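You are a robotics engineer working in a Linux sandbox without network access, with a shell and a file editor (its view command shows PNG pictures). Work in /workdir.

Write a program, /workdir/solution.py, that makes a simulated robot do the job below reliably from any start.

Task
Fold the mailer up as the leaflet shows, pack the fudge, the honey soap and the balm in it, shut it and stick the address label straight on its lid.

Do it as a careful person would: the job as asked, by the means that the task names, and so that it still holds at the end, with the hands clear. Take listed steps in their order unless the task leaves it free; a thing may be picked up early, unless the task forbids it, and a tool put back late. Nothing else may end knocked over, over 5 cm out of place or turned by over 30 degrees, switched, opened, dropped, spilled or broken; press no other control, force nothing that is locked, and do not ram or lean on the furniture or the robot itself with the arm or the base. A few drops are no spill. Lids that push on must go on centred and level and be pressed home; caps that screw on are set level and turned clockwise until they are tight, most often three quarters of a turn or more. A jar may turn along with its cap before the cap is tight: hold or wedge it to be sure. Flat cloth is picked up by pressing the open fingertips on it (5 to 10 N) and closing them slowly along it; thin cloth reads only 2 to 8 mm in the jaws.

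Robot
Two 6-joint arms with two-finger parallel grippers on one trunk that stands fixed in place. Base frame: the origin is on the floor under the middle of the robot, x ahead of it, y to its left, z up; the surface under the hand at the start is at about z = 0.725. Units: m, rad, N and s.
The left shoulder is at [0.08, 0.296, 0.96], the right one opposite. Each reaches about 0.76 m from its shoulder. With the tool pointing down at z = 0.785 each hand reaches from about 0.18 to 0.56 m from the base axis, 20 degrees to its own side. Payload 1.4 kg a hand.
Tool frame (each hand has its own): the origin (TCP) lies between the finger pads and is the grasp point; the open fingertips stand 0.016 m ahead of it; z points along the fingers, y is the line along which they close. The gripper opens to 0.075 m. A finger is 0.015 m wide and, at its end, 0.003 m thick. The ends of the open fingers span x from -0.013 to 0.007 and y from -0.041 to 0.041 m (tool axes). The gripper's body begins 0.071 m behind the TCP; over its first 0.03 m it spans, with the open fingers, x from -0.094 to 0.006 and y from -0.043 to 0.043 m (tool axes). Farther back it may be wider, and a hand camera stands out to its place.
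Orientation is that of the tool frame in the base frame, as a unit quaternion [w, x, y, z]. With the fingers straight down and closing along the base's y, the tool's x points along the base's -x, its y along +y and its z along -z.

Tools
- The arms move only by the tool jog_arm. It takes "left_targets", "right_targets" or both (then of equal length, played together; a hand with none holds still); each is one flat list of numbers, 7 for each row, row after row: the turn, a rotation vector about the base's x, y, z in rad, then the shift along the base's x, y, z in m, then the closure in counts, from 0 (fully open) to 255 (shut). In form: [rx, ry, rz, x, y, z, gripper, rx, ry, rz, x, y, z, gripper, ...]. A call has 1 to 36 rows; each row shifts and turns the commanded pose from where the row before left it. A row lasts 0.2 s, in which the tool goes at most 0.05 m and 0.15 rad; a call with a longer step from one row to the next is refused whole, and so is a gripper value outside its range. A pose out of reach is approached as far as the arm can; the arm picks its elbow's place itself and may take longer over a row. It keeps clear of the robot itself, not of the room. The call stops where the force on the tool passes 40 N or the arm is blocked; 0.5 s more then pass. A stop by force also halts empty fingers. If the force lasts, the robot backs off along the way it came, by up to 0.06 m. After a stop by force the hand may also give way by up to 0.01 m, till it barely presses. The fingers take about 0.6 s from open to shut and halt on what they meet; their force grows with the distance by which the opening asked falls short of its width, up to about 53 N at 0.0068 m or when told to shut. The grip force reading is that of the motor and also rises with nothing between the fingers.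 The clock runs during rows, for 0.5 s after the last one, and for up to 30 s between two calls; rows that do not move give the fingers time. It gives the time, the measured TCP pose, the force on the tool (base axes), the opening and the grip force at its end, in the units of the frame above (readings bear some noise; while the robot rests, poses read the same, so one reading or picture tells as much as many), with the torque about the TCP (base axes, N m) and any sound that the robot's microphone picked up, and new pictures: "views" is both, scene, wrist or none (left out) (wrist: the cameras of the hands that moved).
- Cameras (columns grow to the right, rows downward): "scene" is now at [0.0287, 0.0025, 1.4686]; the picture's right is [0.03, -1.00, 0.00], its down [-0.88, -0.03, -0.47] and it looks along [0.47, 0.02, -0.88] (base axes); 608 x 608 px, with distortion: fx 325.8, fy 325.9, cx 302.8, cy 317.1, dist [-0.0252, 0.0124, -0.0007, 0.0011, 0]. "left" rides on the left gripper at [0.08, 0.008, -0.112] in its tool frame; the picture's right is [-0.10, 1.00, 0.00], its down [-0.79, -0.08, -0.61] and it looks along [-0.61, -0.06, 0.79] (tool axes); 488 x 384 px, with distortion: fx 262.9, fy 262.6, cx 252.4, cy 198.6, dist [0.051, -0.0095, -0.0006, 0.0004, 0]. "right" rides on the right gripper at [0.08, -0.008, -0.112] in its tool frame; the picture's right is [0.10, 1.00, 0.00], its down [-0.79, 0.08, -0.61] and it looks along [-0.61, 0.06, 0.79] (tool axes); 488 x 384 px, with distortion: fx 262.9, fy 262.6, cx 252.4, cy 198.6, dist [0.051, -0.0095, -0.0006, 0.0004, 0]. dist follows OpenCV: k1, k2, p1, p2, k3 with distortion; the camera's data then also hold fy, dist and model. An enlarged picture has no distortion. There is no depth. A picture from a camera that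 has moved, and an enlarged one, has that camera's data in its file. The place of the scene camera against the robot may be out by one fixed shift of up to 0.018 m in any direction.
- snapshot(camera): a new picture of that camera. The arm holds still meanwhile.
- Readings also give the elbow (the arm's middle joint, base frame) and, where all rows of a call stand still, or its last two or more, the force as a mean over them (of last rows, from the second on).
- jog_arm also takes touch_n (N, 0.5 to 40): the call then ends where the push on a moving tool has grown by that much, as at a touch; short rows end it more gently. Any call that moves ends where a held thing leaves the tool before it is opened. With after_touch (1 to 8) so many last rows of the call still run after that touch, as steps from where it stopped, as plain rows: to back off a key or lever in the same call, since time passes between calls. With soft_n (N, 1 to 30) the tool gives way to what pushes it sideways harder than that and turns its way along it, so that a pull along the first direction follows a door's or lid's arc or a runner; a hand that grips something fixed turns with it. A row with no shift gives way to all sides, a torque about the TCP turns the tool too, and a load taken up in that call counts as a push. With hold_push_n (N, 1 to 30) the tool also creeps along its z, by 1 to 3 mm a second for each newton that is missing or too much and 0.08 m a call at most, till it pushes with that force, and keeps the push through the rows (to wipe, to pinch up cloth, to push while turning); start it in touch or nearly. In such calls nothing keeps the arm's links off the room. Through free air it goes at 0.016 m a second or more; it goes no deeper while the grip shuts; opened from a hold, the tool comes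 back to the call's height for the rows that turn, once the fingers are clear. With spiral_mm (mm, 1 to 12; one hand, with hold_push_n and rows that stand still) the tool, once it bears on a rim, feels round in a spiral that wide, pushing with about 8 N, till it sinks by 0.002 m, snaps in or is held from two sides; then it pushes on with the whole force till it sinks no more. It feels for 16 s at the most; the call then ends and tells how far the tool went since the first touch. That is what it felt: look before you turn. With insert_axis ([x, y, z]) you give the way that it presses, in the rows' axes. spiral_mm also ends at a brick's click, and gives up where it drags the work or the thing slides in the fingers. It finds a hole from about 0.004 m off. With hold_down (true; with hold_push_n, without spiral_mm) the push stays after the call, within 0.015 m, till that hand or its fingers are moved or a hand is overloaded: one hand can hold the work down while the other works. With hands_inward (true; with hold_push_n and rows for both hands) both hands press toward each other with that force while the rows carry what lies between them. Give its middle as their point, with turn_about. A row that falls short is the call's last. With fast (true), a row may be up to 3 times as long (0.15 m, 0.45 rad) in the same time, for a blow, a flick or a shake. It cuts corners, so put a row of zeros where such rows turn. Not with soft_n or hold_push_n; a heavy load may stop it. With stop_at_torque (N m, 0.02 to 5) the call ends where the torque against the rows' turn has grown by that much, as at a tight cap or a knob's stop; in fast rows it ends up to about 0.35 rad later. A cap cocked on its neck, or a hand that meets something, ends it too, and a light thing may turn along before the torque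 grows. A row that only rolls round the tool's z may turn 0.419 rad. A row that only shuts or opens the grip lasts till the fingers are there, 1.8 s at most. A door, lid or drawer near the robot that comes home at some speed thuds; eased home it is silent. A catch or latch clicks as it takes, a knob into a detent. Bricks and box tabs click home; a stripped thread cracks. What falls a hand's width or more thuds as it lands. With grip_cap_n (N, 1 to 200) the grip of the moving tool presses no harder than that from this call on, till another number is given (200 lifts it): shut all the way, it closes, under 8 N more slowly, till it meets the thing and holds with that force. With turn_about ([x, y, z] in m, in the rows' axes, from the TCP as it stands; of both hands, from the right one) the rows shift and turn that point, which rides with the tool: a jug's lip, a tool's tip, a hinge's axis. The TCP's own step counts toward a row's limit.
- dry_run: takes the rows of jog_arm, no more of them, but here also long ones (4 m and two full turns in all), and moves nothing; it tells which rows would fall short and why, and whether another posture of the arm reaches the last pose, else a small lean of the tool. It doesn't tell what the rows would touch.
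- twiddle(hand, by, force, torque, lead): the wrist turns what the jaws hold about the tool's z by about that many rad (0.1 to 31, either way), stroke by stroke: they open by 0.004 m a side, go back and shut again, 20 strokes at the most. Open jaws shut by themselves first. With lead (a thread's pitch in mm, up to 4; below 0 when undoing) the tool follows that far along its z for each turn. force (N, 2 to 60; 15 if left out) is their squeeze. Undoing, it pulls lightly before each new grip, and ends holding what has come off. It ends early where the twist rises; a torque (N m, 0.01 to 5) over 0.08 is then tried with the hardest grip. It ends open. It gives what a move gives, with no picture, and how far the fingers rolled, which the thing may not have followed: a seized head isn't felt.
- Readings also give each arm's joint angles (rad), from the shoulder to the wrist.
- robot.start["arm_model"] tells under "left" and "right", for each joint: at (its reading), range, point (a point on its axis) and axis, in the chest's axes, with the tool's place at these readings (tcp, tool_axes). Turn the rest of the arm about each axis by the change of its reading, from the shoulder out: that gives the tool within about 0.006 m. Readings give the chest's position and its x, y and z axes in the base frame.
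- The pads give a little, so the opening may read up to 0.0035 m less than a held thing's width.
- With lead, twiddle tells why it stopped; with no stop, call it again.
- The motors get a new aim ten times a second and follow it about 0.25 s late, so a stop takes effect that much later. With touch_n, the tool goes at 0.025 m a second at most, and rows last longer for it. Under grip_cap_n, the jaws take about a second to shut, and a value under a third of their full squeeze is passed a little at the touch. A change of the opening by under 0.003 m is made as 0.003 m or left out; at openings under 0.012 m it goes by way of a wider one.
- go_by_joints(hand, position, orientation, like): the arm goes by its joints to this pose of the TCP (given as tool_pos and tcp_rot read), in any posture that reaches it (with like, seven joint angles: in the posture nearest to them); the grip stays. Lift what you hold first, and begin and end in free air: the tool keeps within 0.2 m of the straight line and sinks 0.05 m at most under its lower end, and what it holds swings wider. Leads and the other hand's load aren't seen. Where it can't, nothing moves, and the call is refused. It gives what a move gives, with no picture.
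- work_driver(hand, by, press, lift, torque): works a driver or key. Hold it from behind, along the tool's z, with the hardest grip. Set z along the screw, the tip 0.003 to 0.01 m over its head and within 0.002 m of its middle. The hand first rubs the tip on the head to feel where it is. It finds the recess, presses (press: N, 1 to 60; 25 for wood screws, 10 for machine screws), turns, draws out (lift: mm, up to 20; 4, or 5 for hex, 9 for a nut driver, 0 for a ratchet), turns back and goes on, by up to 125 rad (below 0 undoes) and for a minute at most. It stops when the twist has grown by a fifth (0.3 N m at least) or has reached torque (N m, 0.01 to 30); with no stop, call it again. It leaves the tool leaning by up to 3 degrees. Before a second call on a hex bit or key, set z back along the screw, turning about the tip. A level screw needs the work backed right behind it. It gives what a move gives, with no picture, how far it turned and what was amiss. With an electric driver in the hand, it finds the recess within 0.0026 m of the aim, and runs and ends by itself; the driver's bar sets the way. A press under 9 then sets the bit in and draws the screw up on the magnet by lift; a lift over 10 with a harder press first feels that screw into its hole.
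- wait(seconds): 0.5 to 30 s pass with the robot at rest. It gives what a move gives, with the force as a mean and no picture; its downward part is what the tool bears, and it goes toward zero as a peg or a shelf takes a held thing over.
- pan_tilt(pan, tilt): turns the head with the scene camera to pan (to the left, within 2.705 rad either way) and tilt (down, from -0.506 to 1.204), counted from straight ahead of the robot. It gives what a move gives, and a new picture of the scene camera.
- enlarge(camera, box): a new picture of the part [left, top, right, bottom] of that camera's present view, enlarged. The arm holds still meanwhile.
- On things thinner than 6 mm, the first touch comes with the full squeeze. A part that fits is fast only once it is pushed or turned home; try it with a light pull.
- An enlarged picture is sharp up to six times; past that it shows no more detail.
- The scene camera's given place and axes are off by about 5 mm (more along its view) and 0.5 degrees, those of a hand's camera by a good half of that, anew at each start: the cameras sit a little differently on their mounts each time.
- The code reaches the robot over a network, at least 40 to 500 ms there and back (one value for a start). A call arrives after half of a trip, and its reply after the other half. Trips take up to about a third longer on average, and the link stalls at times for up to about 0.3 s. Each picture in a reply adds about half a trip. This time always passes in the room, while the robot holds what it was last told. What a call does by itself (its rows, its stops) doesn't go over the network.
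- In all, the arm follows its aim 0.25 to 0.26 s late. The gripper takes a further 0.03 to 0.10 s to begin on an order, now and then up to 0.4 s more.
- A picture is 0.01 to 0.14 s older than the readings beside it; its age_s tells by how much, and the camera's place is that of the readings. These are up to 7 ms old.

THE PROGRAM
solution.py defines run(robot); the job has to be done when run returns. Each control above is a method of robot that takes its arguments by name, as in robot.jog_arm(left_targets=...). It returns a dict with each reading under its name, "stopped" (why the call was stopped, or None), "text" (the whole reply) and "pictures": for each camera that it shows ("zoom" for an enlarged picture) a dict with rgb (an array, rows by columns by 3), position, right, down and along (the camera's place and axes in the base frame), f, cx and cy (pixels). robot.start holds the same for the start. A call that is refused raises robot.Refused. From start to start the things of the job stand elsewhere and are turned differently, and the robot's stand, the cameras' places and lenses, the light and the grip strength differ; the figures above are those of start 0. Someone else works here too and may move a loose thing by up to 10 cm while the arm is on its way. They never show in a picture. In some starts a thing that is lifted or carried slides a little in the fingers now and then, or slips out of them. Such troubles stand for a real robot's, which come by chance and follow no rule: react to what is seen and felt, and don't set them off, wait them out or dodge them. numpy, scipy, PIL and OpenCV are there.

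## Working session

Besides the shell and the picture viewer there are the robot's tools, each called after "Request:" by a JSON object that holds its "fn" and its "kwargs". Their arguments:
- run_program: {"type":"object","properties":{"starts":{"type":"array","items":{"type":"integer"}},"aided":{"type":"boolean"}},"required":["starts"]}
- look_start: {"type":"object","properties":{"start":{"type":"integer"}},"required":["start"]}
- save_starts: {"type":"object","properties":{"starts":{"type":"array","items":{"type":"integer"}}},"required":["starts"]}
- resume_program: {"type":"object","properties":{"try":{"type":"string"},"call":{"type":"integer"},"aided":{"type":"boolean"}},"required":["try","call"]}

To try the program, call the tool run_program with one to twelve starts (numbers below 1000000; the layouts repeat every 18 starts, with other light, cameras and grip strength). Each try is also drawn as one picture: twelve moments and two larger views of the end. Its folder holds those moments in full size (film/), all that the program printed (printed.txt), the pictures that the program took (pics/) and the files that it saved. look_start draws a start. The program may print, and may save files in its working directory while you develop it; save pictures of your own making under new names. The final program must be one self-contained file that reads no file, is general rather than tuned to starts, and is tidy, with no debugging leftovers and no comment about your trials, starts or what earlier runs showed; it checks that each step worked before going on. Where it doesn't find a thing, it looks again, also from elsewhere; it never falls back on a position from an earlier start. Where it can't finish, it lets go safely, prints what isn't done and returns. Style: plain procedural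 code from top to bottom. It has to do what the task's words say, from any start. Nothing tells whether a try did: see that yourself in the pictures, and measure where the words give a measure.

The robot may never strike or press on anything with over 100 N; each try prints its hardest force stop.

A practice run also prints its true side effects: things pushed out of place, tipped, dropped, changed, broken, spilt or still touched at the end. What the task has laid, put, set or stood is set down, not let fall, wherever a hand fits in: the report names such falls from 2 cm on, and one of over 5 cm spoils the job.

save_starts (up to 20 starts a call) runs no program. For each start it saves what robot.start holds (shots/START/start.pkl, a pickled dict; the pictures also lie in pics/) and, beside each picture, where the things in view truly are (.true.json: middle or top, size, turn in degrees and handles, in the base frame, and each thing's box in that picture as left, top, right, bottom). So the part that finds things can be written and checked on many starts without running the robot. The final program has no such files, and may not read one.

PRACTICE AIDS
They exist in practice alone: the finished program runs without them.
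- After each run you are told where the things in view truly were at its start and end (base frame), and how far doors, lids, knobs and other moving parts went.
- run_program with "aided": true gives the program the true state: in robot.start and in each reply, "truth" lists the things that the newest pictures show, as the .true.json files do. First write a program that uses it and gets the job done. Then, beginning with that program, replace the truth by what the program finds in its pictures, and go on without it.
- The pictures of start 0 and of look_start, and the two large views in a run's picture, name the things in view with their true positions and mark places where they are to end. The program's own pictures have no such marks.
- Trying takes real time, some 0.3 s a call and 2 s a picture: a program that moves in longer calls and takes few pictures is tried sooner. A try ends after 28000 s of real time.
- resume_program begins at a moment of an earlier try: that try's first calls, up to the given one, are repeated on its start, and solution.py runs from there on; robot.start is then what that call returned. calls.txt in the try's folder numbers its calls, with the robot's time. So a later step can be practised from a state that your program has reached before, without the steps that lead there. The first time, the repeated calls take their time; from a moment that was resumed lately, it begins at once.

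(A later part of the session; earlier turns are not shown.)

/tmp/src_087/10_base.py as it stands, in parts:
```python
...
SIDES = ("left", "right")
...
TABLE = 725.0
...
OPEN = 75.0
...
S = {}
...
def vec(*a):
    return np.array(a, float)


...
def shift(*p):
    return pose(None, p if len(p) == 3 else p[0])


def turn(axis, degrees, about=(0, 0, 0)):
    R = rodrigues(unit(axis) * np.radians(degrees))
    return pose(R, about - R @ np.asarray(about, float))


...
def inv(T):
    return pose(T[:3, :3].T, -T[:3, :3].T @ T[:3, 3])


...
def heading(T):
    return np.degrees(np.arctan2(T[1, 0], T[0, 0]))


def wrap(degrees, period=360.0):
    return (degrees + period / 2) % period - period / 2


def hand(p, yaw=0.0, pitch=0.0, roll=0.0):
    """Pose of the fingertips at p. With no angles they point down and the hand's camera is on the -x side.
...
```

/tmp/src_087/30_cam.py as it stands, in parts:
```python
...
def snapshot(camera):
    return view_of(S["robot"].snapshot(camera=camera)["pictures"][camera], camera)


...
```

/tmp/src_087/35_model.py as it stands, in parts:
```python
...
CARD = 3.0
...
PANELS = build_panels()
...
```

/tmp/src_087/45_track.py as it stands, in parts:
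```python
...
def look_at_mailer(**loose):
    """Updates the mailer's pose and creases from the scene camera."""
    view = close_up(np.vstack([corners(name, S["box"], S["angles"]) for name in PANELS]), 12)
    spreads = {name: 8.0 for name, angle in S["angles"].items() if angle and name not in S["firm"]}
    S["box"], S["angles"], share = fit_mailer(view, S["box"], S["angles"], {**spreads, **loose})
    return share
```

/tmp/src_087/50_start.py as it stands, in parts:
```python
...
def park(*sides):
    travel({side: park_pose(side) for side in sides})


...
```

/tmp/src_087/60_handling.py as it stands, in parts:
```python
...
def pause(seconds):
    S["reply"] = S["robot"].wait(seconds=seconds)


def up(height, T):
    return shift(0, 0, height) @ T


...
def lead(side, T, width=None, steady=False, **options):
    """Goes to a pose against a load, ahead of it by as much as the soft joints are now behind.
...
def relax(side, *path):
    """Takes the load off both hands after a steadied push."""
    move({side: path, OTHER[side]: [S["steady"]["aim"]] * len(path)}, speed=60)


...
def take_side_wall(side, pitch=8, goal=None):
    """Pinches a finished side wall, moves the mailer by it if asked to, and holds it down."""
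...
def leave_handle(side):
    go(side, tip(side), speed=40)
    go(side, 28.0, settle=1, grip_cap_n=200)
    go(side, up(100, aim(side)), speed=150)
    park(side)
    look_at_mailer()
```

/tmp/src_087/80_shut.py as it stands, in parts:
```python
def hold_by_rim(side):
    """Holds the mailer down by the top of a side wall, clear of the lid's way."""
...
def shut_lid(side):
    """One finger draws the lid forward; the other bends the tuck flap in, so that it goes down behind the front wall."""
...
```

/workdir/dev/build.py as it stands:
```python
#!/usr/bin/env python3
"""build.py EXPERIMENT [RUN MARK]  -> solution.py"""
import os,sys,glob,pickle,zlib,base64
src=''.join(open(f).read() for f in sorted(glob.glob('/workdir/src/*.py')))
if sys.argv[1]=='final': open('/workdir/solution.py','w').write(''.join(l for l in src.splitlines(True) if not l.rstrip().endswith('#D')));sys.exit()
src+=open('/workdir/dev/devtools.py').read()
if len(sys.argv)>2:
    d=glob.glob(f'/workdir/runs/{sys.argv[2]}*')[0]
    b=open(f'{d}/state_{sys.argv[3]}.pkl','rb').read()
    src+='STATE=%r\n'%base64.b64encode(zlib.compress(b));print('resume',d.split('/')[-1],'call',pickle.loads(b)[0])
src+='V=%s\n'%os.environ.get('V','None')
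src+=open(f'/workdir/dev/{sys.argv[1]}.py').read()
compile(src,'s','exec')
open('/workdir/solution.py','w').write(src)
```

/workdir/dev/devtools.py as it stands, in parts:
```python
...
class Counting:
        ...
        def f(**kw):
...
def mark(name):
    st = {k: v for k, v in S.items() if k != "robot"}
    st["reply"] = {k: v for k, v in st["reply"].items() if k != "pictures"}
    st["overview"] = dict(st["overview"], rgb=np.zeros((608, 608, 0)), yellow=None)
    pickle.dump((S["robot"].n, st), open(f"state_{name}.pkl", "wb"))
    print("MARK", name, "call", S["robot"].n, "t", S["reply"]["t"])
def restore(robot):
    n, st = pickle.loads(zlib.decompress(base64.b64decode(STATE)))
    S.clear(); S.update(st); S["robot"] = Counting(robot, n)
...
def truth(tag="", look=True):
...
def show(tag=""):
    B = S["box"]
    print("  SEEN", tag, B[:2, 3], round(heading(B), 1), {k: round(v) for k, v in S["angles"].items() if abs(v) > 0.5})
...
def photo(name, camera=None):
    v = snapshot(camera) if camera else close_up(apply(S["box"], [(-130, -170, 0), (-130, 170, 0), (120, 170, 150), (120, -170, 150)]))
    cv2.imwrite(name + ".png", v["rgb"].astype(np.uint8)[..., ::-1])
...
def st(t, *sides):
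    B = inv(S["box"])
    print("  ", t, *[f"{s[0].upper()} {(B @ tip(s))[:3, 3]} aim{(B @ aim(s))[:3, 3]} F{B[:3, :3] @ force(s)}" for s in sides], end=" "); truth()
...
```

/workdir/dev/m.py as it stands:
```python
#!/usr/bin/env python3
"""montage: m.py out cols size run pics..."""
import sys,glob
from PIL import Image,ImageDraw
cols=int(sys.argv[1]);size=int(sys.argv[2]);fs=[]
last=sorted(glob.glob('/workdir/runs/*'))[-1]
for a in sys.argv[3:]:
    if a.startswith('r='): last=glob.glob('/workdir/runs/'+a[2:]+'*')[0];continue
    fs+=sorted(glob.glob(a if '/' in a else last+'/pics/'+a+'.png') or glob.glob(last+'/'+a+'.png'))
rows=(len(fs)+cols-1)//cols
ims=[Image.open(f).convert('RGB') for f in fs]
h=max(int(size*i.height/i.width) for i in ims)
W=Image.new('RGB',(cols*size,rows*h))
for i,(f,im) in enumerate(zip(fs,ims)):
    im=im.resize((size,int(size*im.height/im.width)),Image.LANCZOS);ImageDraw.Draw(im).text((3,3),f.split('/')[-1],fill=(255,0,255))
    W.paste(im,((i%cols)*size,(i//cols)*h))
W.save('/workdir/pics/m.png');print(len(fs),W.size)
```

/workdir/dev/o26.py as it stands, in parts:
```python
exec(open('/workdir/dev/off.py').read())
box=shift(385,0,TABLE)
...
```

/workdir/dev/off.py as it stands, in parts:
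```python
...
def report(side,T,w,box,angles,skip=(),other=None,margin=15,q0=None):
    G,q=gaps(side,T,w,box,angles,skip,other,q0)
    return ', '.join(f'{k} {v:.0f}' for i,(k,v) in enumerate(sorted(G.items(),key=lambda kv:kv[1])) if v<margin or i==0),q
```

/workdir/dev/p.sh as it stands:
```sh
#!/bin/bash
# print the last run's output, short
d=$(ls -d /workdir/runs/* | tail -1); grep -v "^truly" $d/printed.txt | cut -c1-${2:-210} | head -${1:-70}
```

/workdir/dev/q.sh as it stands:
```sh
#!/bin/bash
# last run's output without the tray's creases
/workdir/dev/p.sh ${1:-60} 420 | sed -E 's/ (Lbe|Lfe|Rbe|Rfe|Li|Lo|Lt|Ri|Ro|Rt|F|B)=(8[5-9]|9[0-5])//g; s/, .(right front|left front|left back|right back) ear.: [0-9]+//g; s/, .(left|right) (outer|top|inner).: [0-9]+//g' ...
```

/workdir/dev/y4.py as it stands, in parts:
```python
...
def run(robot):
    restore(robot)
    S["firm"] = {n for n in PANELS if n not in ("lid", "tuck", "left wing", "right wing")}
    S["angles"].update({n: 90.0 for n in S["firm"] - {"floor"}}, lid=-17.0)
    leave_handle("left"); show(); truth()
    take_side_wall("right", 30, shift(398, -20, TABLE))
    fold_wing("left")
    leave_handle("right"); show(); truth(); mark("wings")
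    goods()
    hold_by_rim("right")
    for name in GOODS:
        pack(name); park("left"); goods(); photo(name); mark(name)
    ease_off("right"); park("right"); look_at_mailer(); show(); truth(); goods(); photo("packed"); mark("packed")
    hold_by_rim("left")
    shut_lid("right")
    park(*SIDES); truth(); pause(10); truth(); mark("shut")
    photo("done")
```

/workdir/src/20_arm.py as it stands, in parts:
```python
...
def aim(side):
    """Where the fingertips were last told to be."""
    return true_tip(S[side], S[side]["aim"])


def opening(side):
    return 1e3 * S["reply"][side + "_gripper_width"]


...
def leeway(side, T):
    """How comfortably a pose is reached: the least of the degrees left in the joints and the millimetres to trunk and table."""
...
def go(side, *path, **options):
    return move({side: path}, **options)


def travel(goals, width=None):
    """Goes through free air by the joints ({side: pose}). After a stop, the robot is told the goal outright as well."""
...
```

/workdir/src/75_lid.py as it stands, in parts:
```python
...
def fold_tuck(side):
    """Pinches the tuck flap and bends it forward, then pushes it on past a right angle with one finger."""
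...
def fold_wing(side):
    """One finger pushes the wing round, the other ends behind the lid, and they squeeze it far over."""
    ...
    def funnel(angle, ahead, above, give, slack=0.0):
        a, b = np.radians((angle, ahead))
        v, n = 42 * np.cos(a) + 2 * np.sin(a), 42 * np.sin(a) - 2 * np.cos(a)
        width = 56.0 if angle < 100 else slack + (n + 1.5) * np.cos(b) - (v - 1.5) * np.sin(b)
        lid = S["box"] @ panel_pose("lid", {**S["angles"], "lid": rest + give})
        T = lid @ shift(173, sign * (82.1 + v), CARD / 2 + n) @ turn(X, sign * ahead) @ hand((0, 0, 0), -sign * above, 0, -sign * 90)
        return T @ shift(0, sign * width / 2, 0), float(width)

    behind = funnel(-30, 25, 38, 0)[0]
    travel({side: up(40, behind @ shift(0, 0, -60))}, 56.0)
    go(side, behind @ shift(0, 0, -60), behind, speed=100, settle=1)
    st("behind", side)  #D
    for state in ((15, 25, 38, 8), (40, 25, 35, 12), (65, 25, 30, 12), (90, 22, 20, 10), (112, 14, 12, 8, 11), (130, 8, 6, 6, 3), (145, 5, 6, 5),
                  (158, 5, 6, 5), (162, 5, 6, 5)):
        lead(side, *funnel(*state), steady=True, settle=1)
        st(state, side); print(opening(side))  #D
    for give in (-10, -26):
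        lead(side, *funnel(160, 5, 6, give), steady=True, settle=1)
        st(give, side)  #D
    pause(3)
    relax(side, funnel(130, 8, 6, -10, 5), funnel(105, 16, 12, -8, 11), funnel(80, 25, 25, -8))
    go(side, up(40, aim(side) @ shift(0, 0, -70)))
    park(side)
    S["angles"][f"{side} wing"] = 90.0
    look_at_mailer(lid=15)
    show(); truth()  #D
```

View /workdir/pics/m.png

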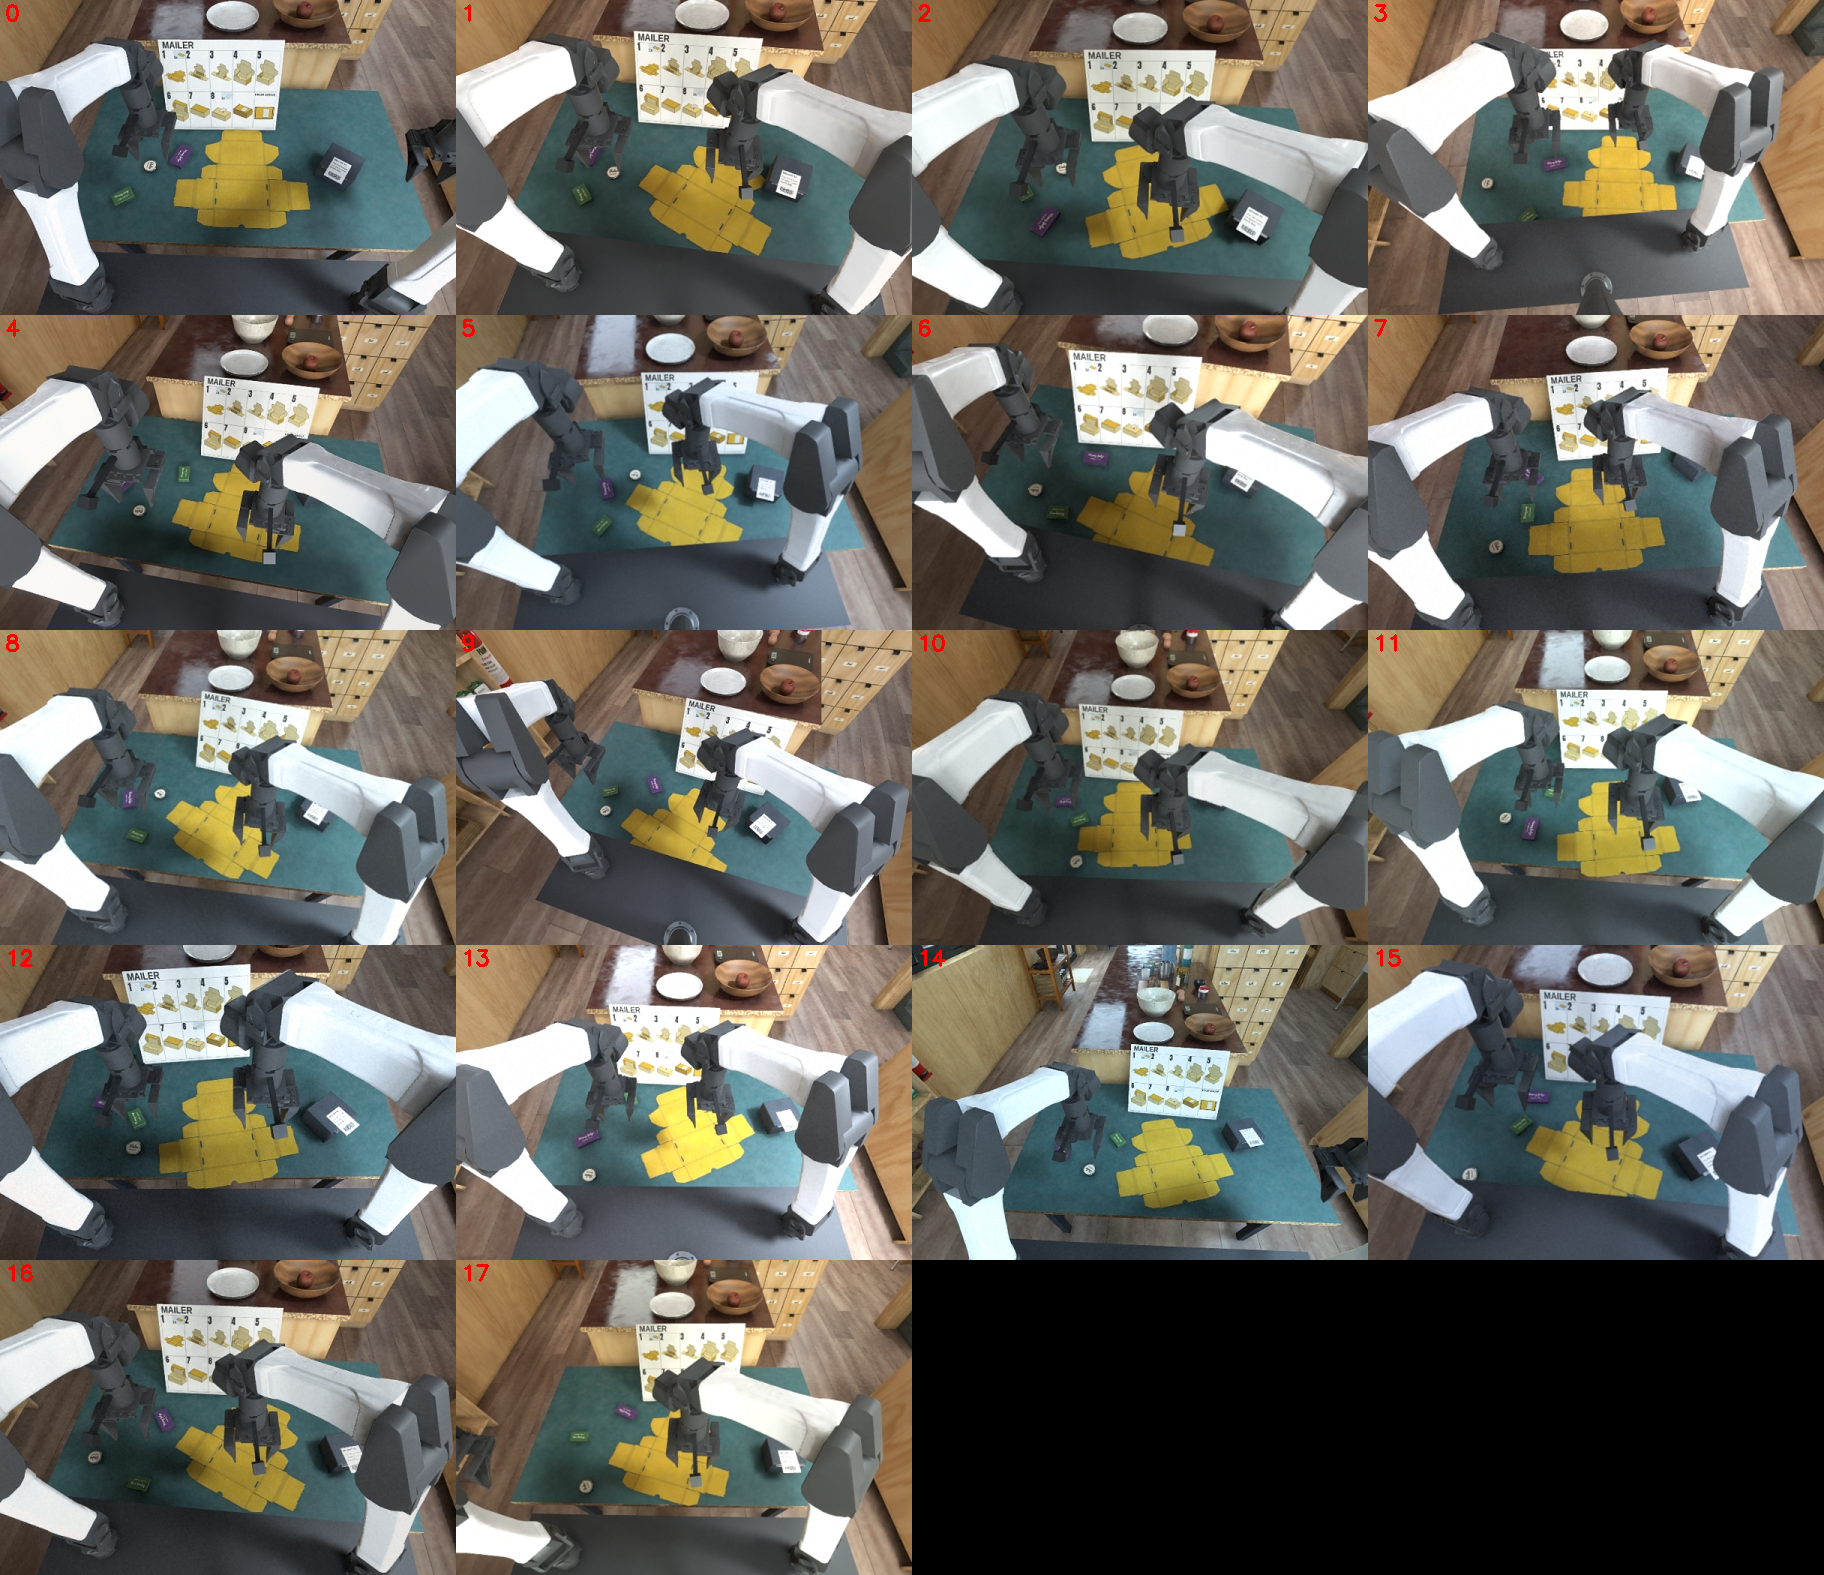

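```bash
cd /workdir; cat > dev/o27.py <<'E'
exec(open('dev/off.py').read())
ang={n:90.0 for n in PANELS if n not in("floor","lid","tuck","left wing","right wing")}; ang.update({"left wing":15})
for bx in (370,400):
  box=shift(bx,0,TABLE)
  for lid in (-24,-15):
    ang["lid"]=lid
    print("box",bx,"lid",lid)
    for nm,v,w,yaw,roll,width in (("fudge",-50,17,0,-12,53),("soap",4,12,0,0,50)):
        for pitch in (15,22,28,35,42):
            print("  ",nm,pitch,[report("left",box@shift(3,v,w)@turn(X,roll)@shift(0,0,dz)@shift(du,0,0)@hand((0,0,0),yaw,pitch),width,box,ang,margin=6)[0] for du,dz in((0,0),(-3,55))])
    for pitch in (0,10,20,30):
        print("   balm",pitch,[report("left",box@hand((0,56,w),-90,pitch),54,box,ang,margin=6)[0] for w in (12,70)])
E
python dev/o27.py
```

```text
box 370 lid -24
   fudge 15 ['plate-lid -7, plate-right wing 6', 'plate-lid 18']
   fudge 22 ['plate-lid 8', 'fA-right inner 25']
   fudge 28 ['fA-right inner 7', 'fA-right inner 25']
   fudge 35 ['fA-right inner 6', 'fA-right inner 24']
   fudge 42 ['plate-front 2, fA-right inner 5, fA-right top 5', 'fA-right inner 24']
   soap 15 ['plate-lid -4', 'plate-lid 21']
   soap 22 ['plate-lid 11', 'plate-lid 36']
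   soap 28 ['fB-floor 11', 'fB-front 48']
   soap 35 ['fB-floor 10', 'cam-robot 38']
   soap 42 ['plate-front 3', 'cam-robot 32']
   balm 0 ['plate-lid 13', 'fB-left inner 28']
   balm 10 ['fA-floor 13', 'fA-left inner 28']
   balm 20 ['fA-left inner 8', 'fA-left inner 27']
   balm 30 ['fA-left front ear 4, fB-left back ear 4, fA-left inner 4, fB-left top 4, fB-left outer 5, plate-left wing 6', 'fA-left inner 26']
box 370 lid -15
   fudge 15 ['plate-lid -8, plate-right wing 3', 'plate-lid 3']
   fudge 22 ['plate-lid 1', 'plate-lid 18']
   fudge 28 ['fA-right inner 7', 'fA-right inner 25']
   fudge 35 ['fA-right inner 6', 'fA-right inner 24']
   fudge 42 ['plate-front 2, fA-right inner 5, fA-right top 5', 'fA-right inner 24']
   soap 15 ['plate-lid -8', 'plate-lid 5']
   soap 22 ['plate-lid 2', 'plate-lid 20']
   soap 28 ['fB-floor 11', 'plate-lid 32']
   soap 35 ['fB-floor 10', 'cam-robot 38']
   soap 42 ['plate-front 3', 'cam-robot 32']
   balm 0 ['plate-lid 10', 'plate-lid 25']
   balm 10 ['plate-lid 10', 'plate-lid 25']
   balm 20 ['fA-left inner 8', 'plate-left wing 23']
   balm 30 ['fA-left front ear 4, fB-left back ear 4, fA-left inner 4, plate-left wing 4, fB-left top 4, fB-left outer 5', 'plate-left wing 19']
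box 400 lid -24
   fudge 15 ['plate-lid -7, plate-right wing 6', 'plate-lid 18']
   fudge 22 ['plate-lid 8', 'fA-right inner 25']
   fudge 28 ['fA-right inner 7', 'fA-right inner 25']
   fudge 35 ['fA-right inner 6', 'fA-right inner 24']
   fudge 42 ['plate-front 2, fA-right inner 5, fA-right top 5', 'fA-right inner 24']
   soap 15 ['plate-lid -4', 'plate-lid 21']
   soap 22 ['plate-lid 11', 'plate-lid 36']
   soap 28 ['fB-floor 11', 'fB-front 48']
   soap 35 ['fB-floor 10', 'fB-front 45']
   soap 42 ['plate-front 3', 'fB-front 41']
   balm 0 ['plate-lid 13', 'fB-left inner 28']
   balm 10 ['fA-floor 13', 'fA-left inner 28']
   balm 20 ['fA-left inner 8', 'fA-left inner 27']
   balm 30 ['fA-left front ear 4, fB-left back ear 4, fA-left inner 4, fB-left top 4, fB-left outer 5, plate-left wing 6', 'fA-left inner 26']
box 400 lid -15
   fudge 15 ['plate-lid -8, plate-right wing 3', 'plate-lid 3']
   fudge 22 ['plate-lid 1', 'plate-lid 18']
   fudge 28 ['fA-right inner 7', 'fA-right inner 25']
   fudge 35 ['fA-right inner 6', 'fA-right inner 24']
   fudge 42 ['plate-front 2, fA-right inner 5, fA-right top 5', 'fA-right inner 24']
   soap 15 ['plate-lid -7', 'plate-lid 5']
   soap 22 ['plate-lid 2', 'plate-lid 20']
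   soap 28 ['fB-floor 11', 'plate-lid 32']
   soap 35 ['fB-floor 10', 'fB-front 45']
   soap 42 ['plate-front 3', 'fB-front 41']
   balm 0 ['plate-lid 10', 'plate-lid 25']
   balm 10 ['plate-lid 10', 'plate-lid 25']
   balm 20 ['fA-left inner 8', 'plate-left wing 23']
   balm 30 ['fA-left front ear 4, fB-left back ear 4, fA-left inner 4, plate-left wing 4, fB-left top 4, fB-left outer 5', 'plate-left wing 19']
```

```bash
cd /workdir; cat > src/78_pack.py <<'E'


# ---------------------------------------------------------------- packing

GOODS = {  # length and width; across the mailer, where it comes down and where it ends; its lean and its yaw there
    "fudge": (90, 48, -50, -50, -12, 0), "soap": (70, 45, 4.5, 4.5, 0, 0), "balm": (49, 49, 56.5, 49.5, 0, -90)}


def grasps(name, pitches):
    """The left hand's poses round a good, across its width, the most comfortable first."""
    T = S["goods"][name]
    yaws = range(-150, 151, 30) if name == "balm" else heading(T) + vec(0, 180)
    found = [(min(25, leeway("left", G), leeway("left", up(90, G))), -k, G) for k, pitch in enumerate(pitches) for yaw in yaws
             for G in [hand((*T[:2, 3], TABLE + 7), yaw, pitch)]]
    return [G for ease, _, G in sorted(found, key=lambda f: f[:2], reverse=True) if ease > 2]


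def pack(name):
    """Sets a good down in its place in the mailer."""
    _, width, start, end, lean, yaw = GOODS[name]
    G = grasps(name, (12, 5) if name == "balm" else (30, 26, 34))[0]
    pitch = np.degrees(np.arccos(-G[2, 2]))
    travel({"left": up(70, G)}, OPEN)
    go("left", up(25, G), G, speed=100, settle=1)
    go("left", width + 12.0)
    go("left", 0.0, grip_cap_n=6, settle=4); st(("gripped", opening("left")), "left")  #D
    go("left", up(100, G), speed=120)

    def place(v, w):
        return S["box"] @ shift(3, v, CARD + w + width / 2 * np.sin(np.radians(abs(lean)))) @ turn(X, lean) @ hand((0, 0, 7), yaw, pitch)

    travel({"left": place(start, 95)})
    go("left", place(start, 30), speed=80, settle=1)
    lead("left", place(start, 30), settle=1); st("above", "left")  #D
    lead("left", place(start, 2), speed=40, settle=1); st(("down", opening("left")), "left")  #D
    if end != start:
        lead("left", place(end, 2), speed=30, settle=1); st(("slid", opening("left")), "left")  #D
    go("left", width + 4.0, grip_cap_n=200, settle=1)
    go("left", shift(0, 0, 0) @ aim("left") @ shift(0, 0, -20), place(end, 95), speed=80)
E
python - <<'E'
import re
s=open('/workdir/src/75_lid.py').read()
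a=s.index("    for give in (-10, -26):"); b=s.index("    pause(3)\n    relax")
s=s[:a]+s[b:]
s=s.replace("relax(side, funnel(130, 8, 6, -10, 5), funnel(105, 16, 12, -8, 11), funnel(80, 25, 25, -8))","XX")
open('/tmp/t.py','w').write(s)
E
diff /tmp/src_087/75_lid.py src/75_lid.py; cp /tmp/src_087/75_lid.py src/75_lid.py
cat > dev/y4.py <<'E'
def goods():
    snapshot("scene"); S["goods"] = {}
    for n, k in (("fudge", "fudge"), ("soap", "honey soap"), ("balm", "balm")):
        t = S["robot"].fresh.get(k)
        if t:
            S["goods"][n] = shift(1e3 * np.array(t["centre"]) + (21, -1.5, 0)) @ turn(Z, t["yaw"])
            print("   ", n, (inv(S["box"]) @ S["goods"][n])[:3, 3], round(wrap(t["yaw"] - heading(S["box"]), 180)), t["tilt"], end="")
    print()
def run(robot):
    restore(robot)
    S["firm"] = {n for n in PANELS if n not in ("lid", "tuck", "left wing", "right wing")}
    S["angles"].update({n: 90.0 for n in S["firm"] - {"floor"}})
    look_at_mailer(); show(); truth()
    goods()
    for name in GOODS:
        pack(name); park("left"); look_at_mailer(); goods(); photo(name)
    mark("packed")
    take_side_wall("left", 30); fold_tuck("right"); leave_handle("left"); goods()
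    take_side_wall("left", 30, shift(385, 40, TABLE)); fold_wing("right"); leave_handle("left"); goods()
    take_side_wall("right", 30, shift(398, -20, TABLE)); fold_wing("left"); leave_handle("right"); goods(); photo("wings"); mark("wings")
    hold_by_rim("left")
    shut_lid("right")
    park(*SIDES); truth(); pause(10); truth(); mark("shut")
    photo("done")
E
python dev/build.py y4 077 rside
```

```text
63,64c63,67
<     pause(4)
<     relax(side, funnel(130, 8, 6, 5, 5), funnel(105, 16, 12, 5, 11), funnel(80, 25, 25, 5))
---
>     for give in (-10, -26):
>         lead(side, *funnel(160, 5, 6, give), steady=True, settle=1)
>         st(give, side)  #D
>     pause(3)
>     relax(side, funnel(130, 8, 6, -10, 5), funnel(105, 16, 12, -8, 11), funnel(80, 25, 25, -8))
resume 077_start0 call 405
```

Request:
{"fn": "resume_program", "kwargs": {"try": "077_start0", "call": 405, "aided": true}}

```text
start 0: the program ran to its end; ended at 901 s after 253 calls; force stops 0; side effects: gift on the floor; picture: runs/092_start0/film.png
truly, at the start (base frame, m): mailer middle [0.406, -0.031, 0.726], turned -90.0 degrees; fudge middle [0.55, 0.192, 0.734], turned 158.0 degrees; mailer inside top [0.41, -0.031, 0.728], turned -90.0 degrees; honey soap middle [0.38, 0.367, 0.734], turned -55.0 degrees; balm middle [0.502, 0.295, 0.734], turned 175.0 degrees; address label middle [0.464, -0.336, 0.8], turned -123.0 degrees; mailer left inner wall middle [0.405, 0.164, 0.726], turned to 0.0 degrees (shut 90.0, open 0.0); mailer left wall top middle [0.405, 0.129, 0.726], turned to 0.0 degrees (shut 90.0, open 0.0); mailer left outer wall middle [0.406, 0.094, 0.726], turned to -0.0 degrees (shut 90.0, open 0.0); label feeder middle [0.498, -0.358, 0.762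], turned -123.0 degrees; mailer left front ear middle [0.319, 0.084, 0.726], turned to -0.0 degrees (shut 90.0, open 0.0); mailer left back ear middle [0.492, 0.085, 0.726], turned to 0.0 degrees (shut 90.0, open 0.0); mailer left lid wing middle [0.58, 0.075, 0.726], turned to 0.0 degrees (shut 90.0, open 0.0); mailer front wall middle [0.318, -0.031, 0.726], turned to 0.0 degrees (shut 90.0, open 0.0); mailer right inner wall middle [0.406, -0.225, 0.726], turned to 0.0 degrees (shut 90.0, open 0.0); mailer back wall middle [0.494, -0.03, 0.726], turned to -0.0 degrees (shut 90.0, open 0.0)
truly, at the end (base frame, m): fudge middle [0.421, -0.037, 0.734], turned -179.0 degrees; honey soap middle [0.41, 0.019, 0.734], turned 1.0 degrees; balm middle [0.414, 0.066, 0.734], turned 175.0 degrees; address label middle [0.464, -0.336, 0.8], turned -123.0 degrees; label feeder middle [0.498, -0.358, 0.762], turned -123.0 degrees
truly, parts that move: mailer left inner wall turns from 90 (shut) to 0 (open) degrees: 0 at the start, 0 to 92.7 on the way, 92.7 at the end; mailer left wall top turns from 90 (shut) to 0 (open) degrees: 0 at the start, 0 to 87.3 on the way, 86.6 at the end; mailer left outer wall turns from 90 (shut) to 0 (open) degrees: -0 at the start, -0 to 89.8 on the way, 89.6 at the end; mailer left front ear turns from 90 (shut) to 0 (open) degrees: -0 at the start, -0 to -0 on the way, -0 at the end; mailer left back ear turns from 90 (shut) to 0 (open) degrees: 0 at the start, 0 to 0 on the way, 0 at the end; mailer left lid wing turns from 90 (shut) to 0 (open) degrees: 0 at the start, 0 to 29.5 on the way, 21.8 at the end; mailer front wall turns from 90 (shut) to 0 (open) degrees: 0 at the start, 0 to 90.5 on the way, 90.4 at the end; mailer right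 inner wall turns from 90 (shut) to 0 (open) degrees: 0 at the start, 0 to 87.2 on the way, 87.2 at the end
56],-92,77
23.0
   (162, 5, 6, 5) L [ 64.5  44.2 117.2] aim[ 65.   44.  116.1] F[-1.5  0.3  1.6] T 584  box[338, -258, 56],-92,77
19.900000000000002
  SEEN  [398. -20.] 0.0 {'left wing': 90, 'back': 90, 'lid': -20, 'front': 90, 'right front ear': 90, 'right back ear': 90, 'left front ear': 90, 'left back ear': 90, 'left outer': 90, 'left top': 90, 'left inner': 90, 'right outer': 90, 'right top': 90, 'right inner': 90, 'tuck': 72, 'right wing': 90}
T 590  box[338, -258, 56],-92,77
    fudge [ 44.  -18.5   9. ] 1 0    soap [33.  37.5  9. ] 1 0    balm [37.  84.5  9. ] -5 0
MARK wings call 597 t 828.8
   rim L [-13.2 100.3  46.7] aim[-12.  100.8  44.9] F[-0.5  0.3  0.9] T 606  
   behind R [ 78.1  -8.4 132.5] aim[ 77.9  -8.  131.8] F[-0.4 -0.1  0.8] T 609  
   (0, 15, 75.0, 28) R [ 29.1  -9.2 134. ] aim[ 29.3  -7.6 136.2] F[2.9 2.1 0.6] T 612  
   (15, 10) R [  3.7  -7.9 134.2] aim[  0.9  -6.5 136. ] F[ 3.7  2.7 -0.9] T 614  
   (28, 3) R [-18.2  -7.8 133.4] aim[-19.4  -6.8 134.2] F[0.7 1.  1.1] T 616  
   (40, -6) R [-30.4  -7.6 130.1] aim[-31.3  -7.  130.2] F[-3.1 -2.9  0.2] T 618  
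   (48, -12) R [-36.5  -7.5 126.5] aim[-38.4  -7.4 125.8] F[-3.7 -2.7 -1. ] T 620  
   (48, -10, 62.0) R [-34.   -7.  123.4] aim[-33.3  -7.9 122.3] F[1.1 1.  1.6] T 622  
   (50, 80) R [-26.2  -9.  114.9] aim[-25.5  -9.  115.7] F[4.5 2.7 0.2] T 624  
47.7
   (51, 92) R [-26.5  -8.1 112.8] aim[-24.5  -8.  114. ] F[ 2.2  0.2 -0.1] T 626  
43.5
   (52, 103) R [-23.4  -8.6 110.2] aim[-21.8  -7.8 111.5] F[ 1.5  1.3 -1.8] T 630  
39.5
   (54, 114) R [-22.8  -7.7 105.9] aim[-21.2  -7.1 107.9] F[ 3.1  3.2 -0.6] T 632  
34.6
   (62, 116) R [-27.2  -7.7  95.3] aim[-26.   -7.2  97.1] F[ 0.8  0.3 -1.3] T 634  
34.6
   (71, 112) R [-32.   -6.5  82.8] aim[-31.1  -7.5  83.3] F[0.7 0.  1. ] T 636  
34.6
MARK entered call 637 t 867.2
   (73, 18, 43.0) R [-36.9  -8.3  83. ] aim[-37.6  -9.   82.3] F[-0.9 -1.4  0.4] T 639  
   (76, 12, 48.0) R [-42.9  -8.8  79.7] aim[-43.7  -8.7  79.1] F[-2.3 -2.4  1.1] T 641  
   (83, 8, 50.0) R [-45.4  -7.4  72.7] aim[-46.8  -8.   71. ] F[-2.7 -1.5  0.7] T 643  
   (90, 5, 50.0) R [-47.7  -8.2  62.6] aim[-48.4  -8.6  61.7] F[-2.3 -1.8  1.1] T 645  
   (92, 5, 50.0) R [-47.5  -9.3  60.1] aim[-47.7  -8.4  59.8] F[-2.4 -2.3  1.1] T 647  
MARK pressed call 648 t 874.0
   held R [-47.4  -9.1  60.2] aim[-47.7  -8.4  59.8] F[-0.5 -0.7 -0.4] T 650  
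   free R [-48.4  -8.6 128.7] aim[-47.4  -9.1 130.2] F[-0.2 -0.8 -2.6] T 653  
T 655  
T 657  
MARK shut call 657 t 900.4
```

```bash
cd /workdir; dev/q.sh 34 200; python dev/m.py 4 440 fudge soap balm wings
```

```text
  SEEN  [430.6  12.2] 1.2 {'left wing': 30, 'back': 90, 'lid': -25, 'front': 90}
T 407  box[410, 14, 726],-89,0 Lw=27
    fudge [ 48.6 426.3   9. ] 59 0    soap [-21.9 353.8   9. ] -56 0    balm [ 98.5 279.2   9. ] -6 0
   ('gripped', 47.9) L [ 49.  426.5   9.1] aim[ 48.6 426.3   7. ] F[-0.9  0.5  2.2] T 413  box[410, 14, 726],-89,0 Lw=27 L=-24
   above L [  3.4 -48.1  44.4] aim[  4.1 -51.3  44.7] F[-1.   0.8 -0.6] T 418  box[267, -181, 726],-85,0 Lw=22 L=-25 T=-1
   ('down', 47.9) L [  3.1 -50.1  18. ] aim[  3.6 -51.6  17.2] F[-0.4 -0.1  1.7] T 420  box[267, -181, 726],-85,0 Lw=22 L=-25 T=-1
    fudge [ 11.6 -48.9   9. ] 0 0    soap [-24.1 353.6   9. ] -56 0    balm [ 97. 280.   9.] -6 0
   ('gripped', 44.8) L [-23.8 353.7   7.3] aim[-24.1 353.6   7. ] F[-0.5  0.3  0.7] T 431  box[267, -181, 726],-85,0 Lw=22 L=-25 T=-1
   above L [ 3.2  5.  39.9] aim[ 5.6  5.5 39.4] F[-1.1 -0.3  0.6] T 436  box[267, -181, 726],-85,0 Lw=22 L=-25 T=-1
   ('down', 44.8) L [ 2.1  6.1 12.3] aim[ 5.3  5.1 11.5] F[-0.9  0.   0.5] T 438  box[267, -181, 726],-85,0 Lw=22 L=-25 T=-1
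    fudge [ 10.3 -50.8   9. ] 0 0    soap [-0.   5.3  9. ] 0 0    balm [ 95.3 280.1   9. ] -6 0
   ('gripped', 47.7) L [ 93.7 279.2   7.8] aim[ 95.3 280.1   7. ] F[-0.4 -0.4  1.8] T 449  box[267, -181, 726],-85,0 L=-25 T=-1
   above L [ 3.1 56.6 39.8] aim[ 4.8 56.4 38. ] F[-1.4  0.9  0.8] T 454  box[267, -181, 726],-85,0 Lw=22 L=-25 T=-1
   ('down', 47.7) L [ 3.8 57.6 11.5] aim[ 4.7 56.4 10.2] F[-0.9  1.7  1.2] T 456  box[267, -181, 726],-85,0 Lw=22 L=-25 T=-1
   ('slid', 47.7) L [ 3.7 47.9 11.1] aim[ 3.8 48.2 10.7] F[ 0.8 -1.2  0. ] T 458  box[267, -181, 726],-85,0 Lw=22 L=-25 T=-1
    fudge [ 10.7 -50.8   9. ] 1 0    soap [0.  5.3 9. ] 1 0    balm [ 4.3 52.3  9. ] -5 0
MARK packed call 464 t 662.3
   wall L [-49.   96.3  24.1] aim[-48.3  95.6  22.7] F[-0.1 -0.2  1.5] T 474  box[267, -181, 726],-85,0 Lw=22 L=-25
  SEEN  [431.2  12.2] 0.1 {'left wing': 30, 'back': 90, 'lid': -25, 'front': 90}
0.0
   around R [115.  -34.1 194.9] aim[115.7 -35.  192.6] F[-2.6 -1.  -0.5] T 477  box[267, -181, 726],-85,0 Lw=22 L=-25 T=-1
   pinched R [115.6 -33.9 193.7] aim[115.7 -35.  192.6] F[-3.5 -2.2 -1.8] T 479  box[267, -181, 726],-85,0 Lw=22 L=-25 T=-1
   45 R [ 92.1 -35.2 192.9] aim[ 93.  -36.3 194.5] F[4.4 2.4 1.3] T 481  box[267, -181, 726],-85,0 Lw=22 L=-25 T=-1
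   65 R [ 82.4 -35.8 189.5] aim[ 82.9 -36.4 191.5] F[ 4.2  1.9 -0.4] T 483  box[267, -181, 726],-85,0 Lw=22 L=-25 T=-1
   88 R [ 77.1 -36.1 180.2] aim[ 77.6 -35.9 180.8] F[0.7 1.5 0.8] T 485  box[267, -181, 726],-85,0 Lw=22 L=-25 T=-1
   [SHORT] 486 right row 3 (row 3: the arm would meet the other arm; short by 0.004 m and 0.0 rad)
   open R [ 62.3 -35.3 173.2] aim[ 62.3 -35.3 173.2] F[ 0.8  1.1 -2. ] T 487  box[267, -181, 726],-85,0 Lw=22 L=-25 T=-1
   90 R [ 38.2 -34.  169.6] aim[ 38.4 -35.  168.8] F[2.5 2.2 0.8] T 489  box[262, -181, 726],-85,0 Lw=22 L=-25 T=-1
   104 R [ 36.8 -35.6 162. ] aim[ 35.7 -36.  157.2] F[-0.  -0.3  1.9] T 491  box[243, -183, 728],-85,2 Lw=22 L=-29 T=-1
   116 R [ 35.1 -34.9 149.2] aim[ 34.1 -35.4 143.5] F[ 0.5 -0.3  4. ] T 493  box[219, -184, 732],-85,6 Lw=22 L=-32 T=-1
   124 R [ 38.5 -34.8 145.6] aim[ 35.1 -35.6 136.3] F[-1.  -1.2  3.2] T 495  box[219, -184, 732],-85,6 Lw=22 L=-34 T=-1
   [SHORT] 497 right row 4 (row 4: the arm would meet the other arm; short by 0.006 m and 0.0 rad)
  SEEN  [431.2  12.2] 0.1 {'left wing': 30, 'back': 90, 'lid': -20, 'front': 90, 'tuck': 72}
T 501  box[223, -181, 726],-88,0 Lw=22 L=-26 T=-1
4 (1760, 440)
```

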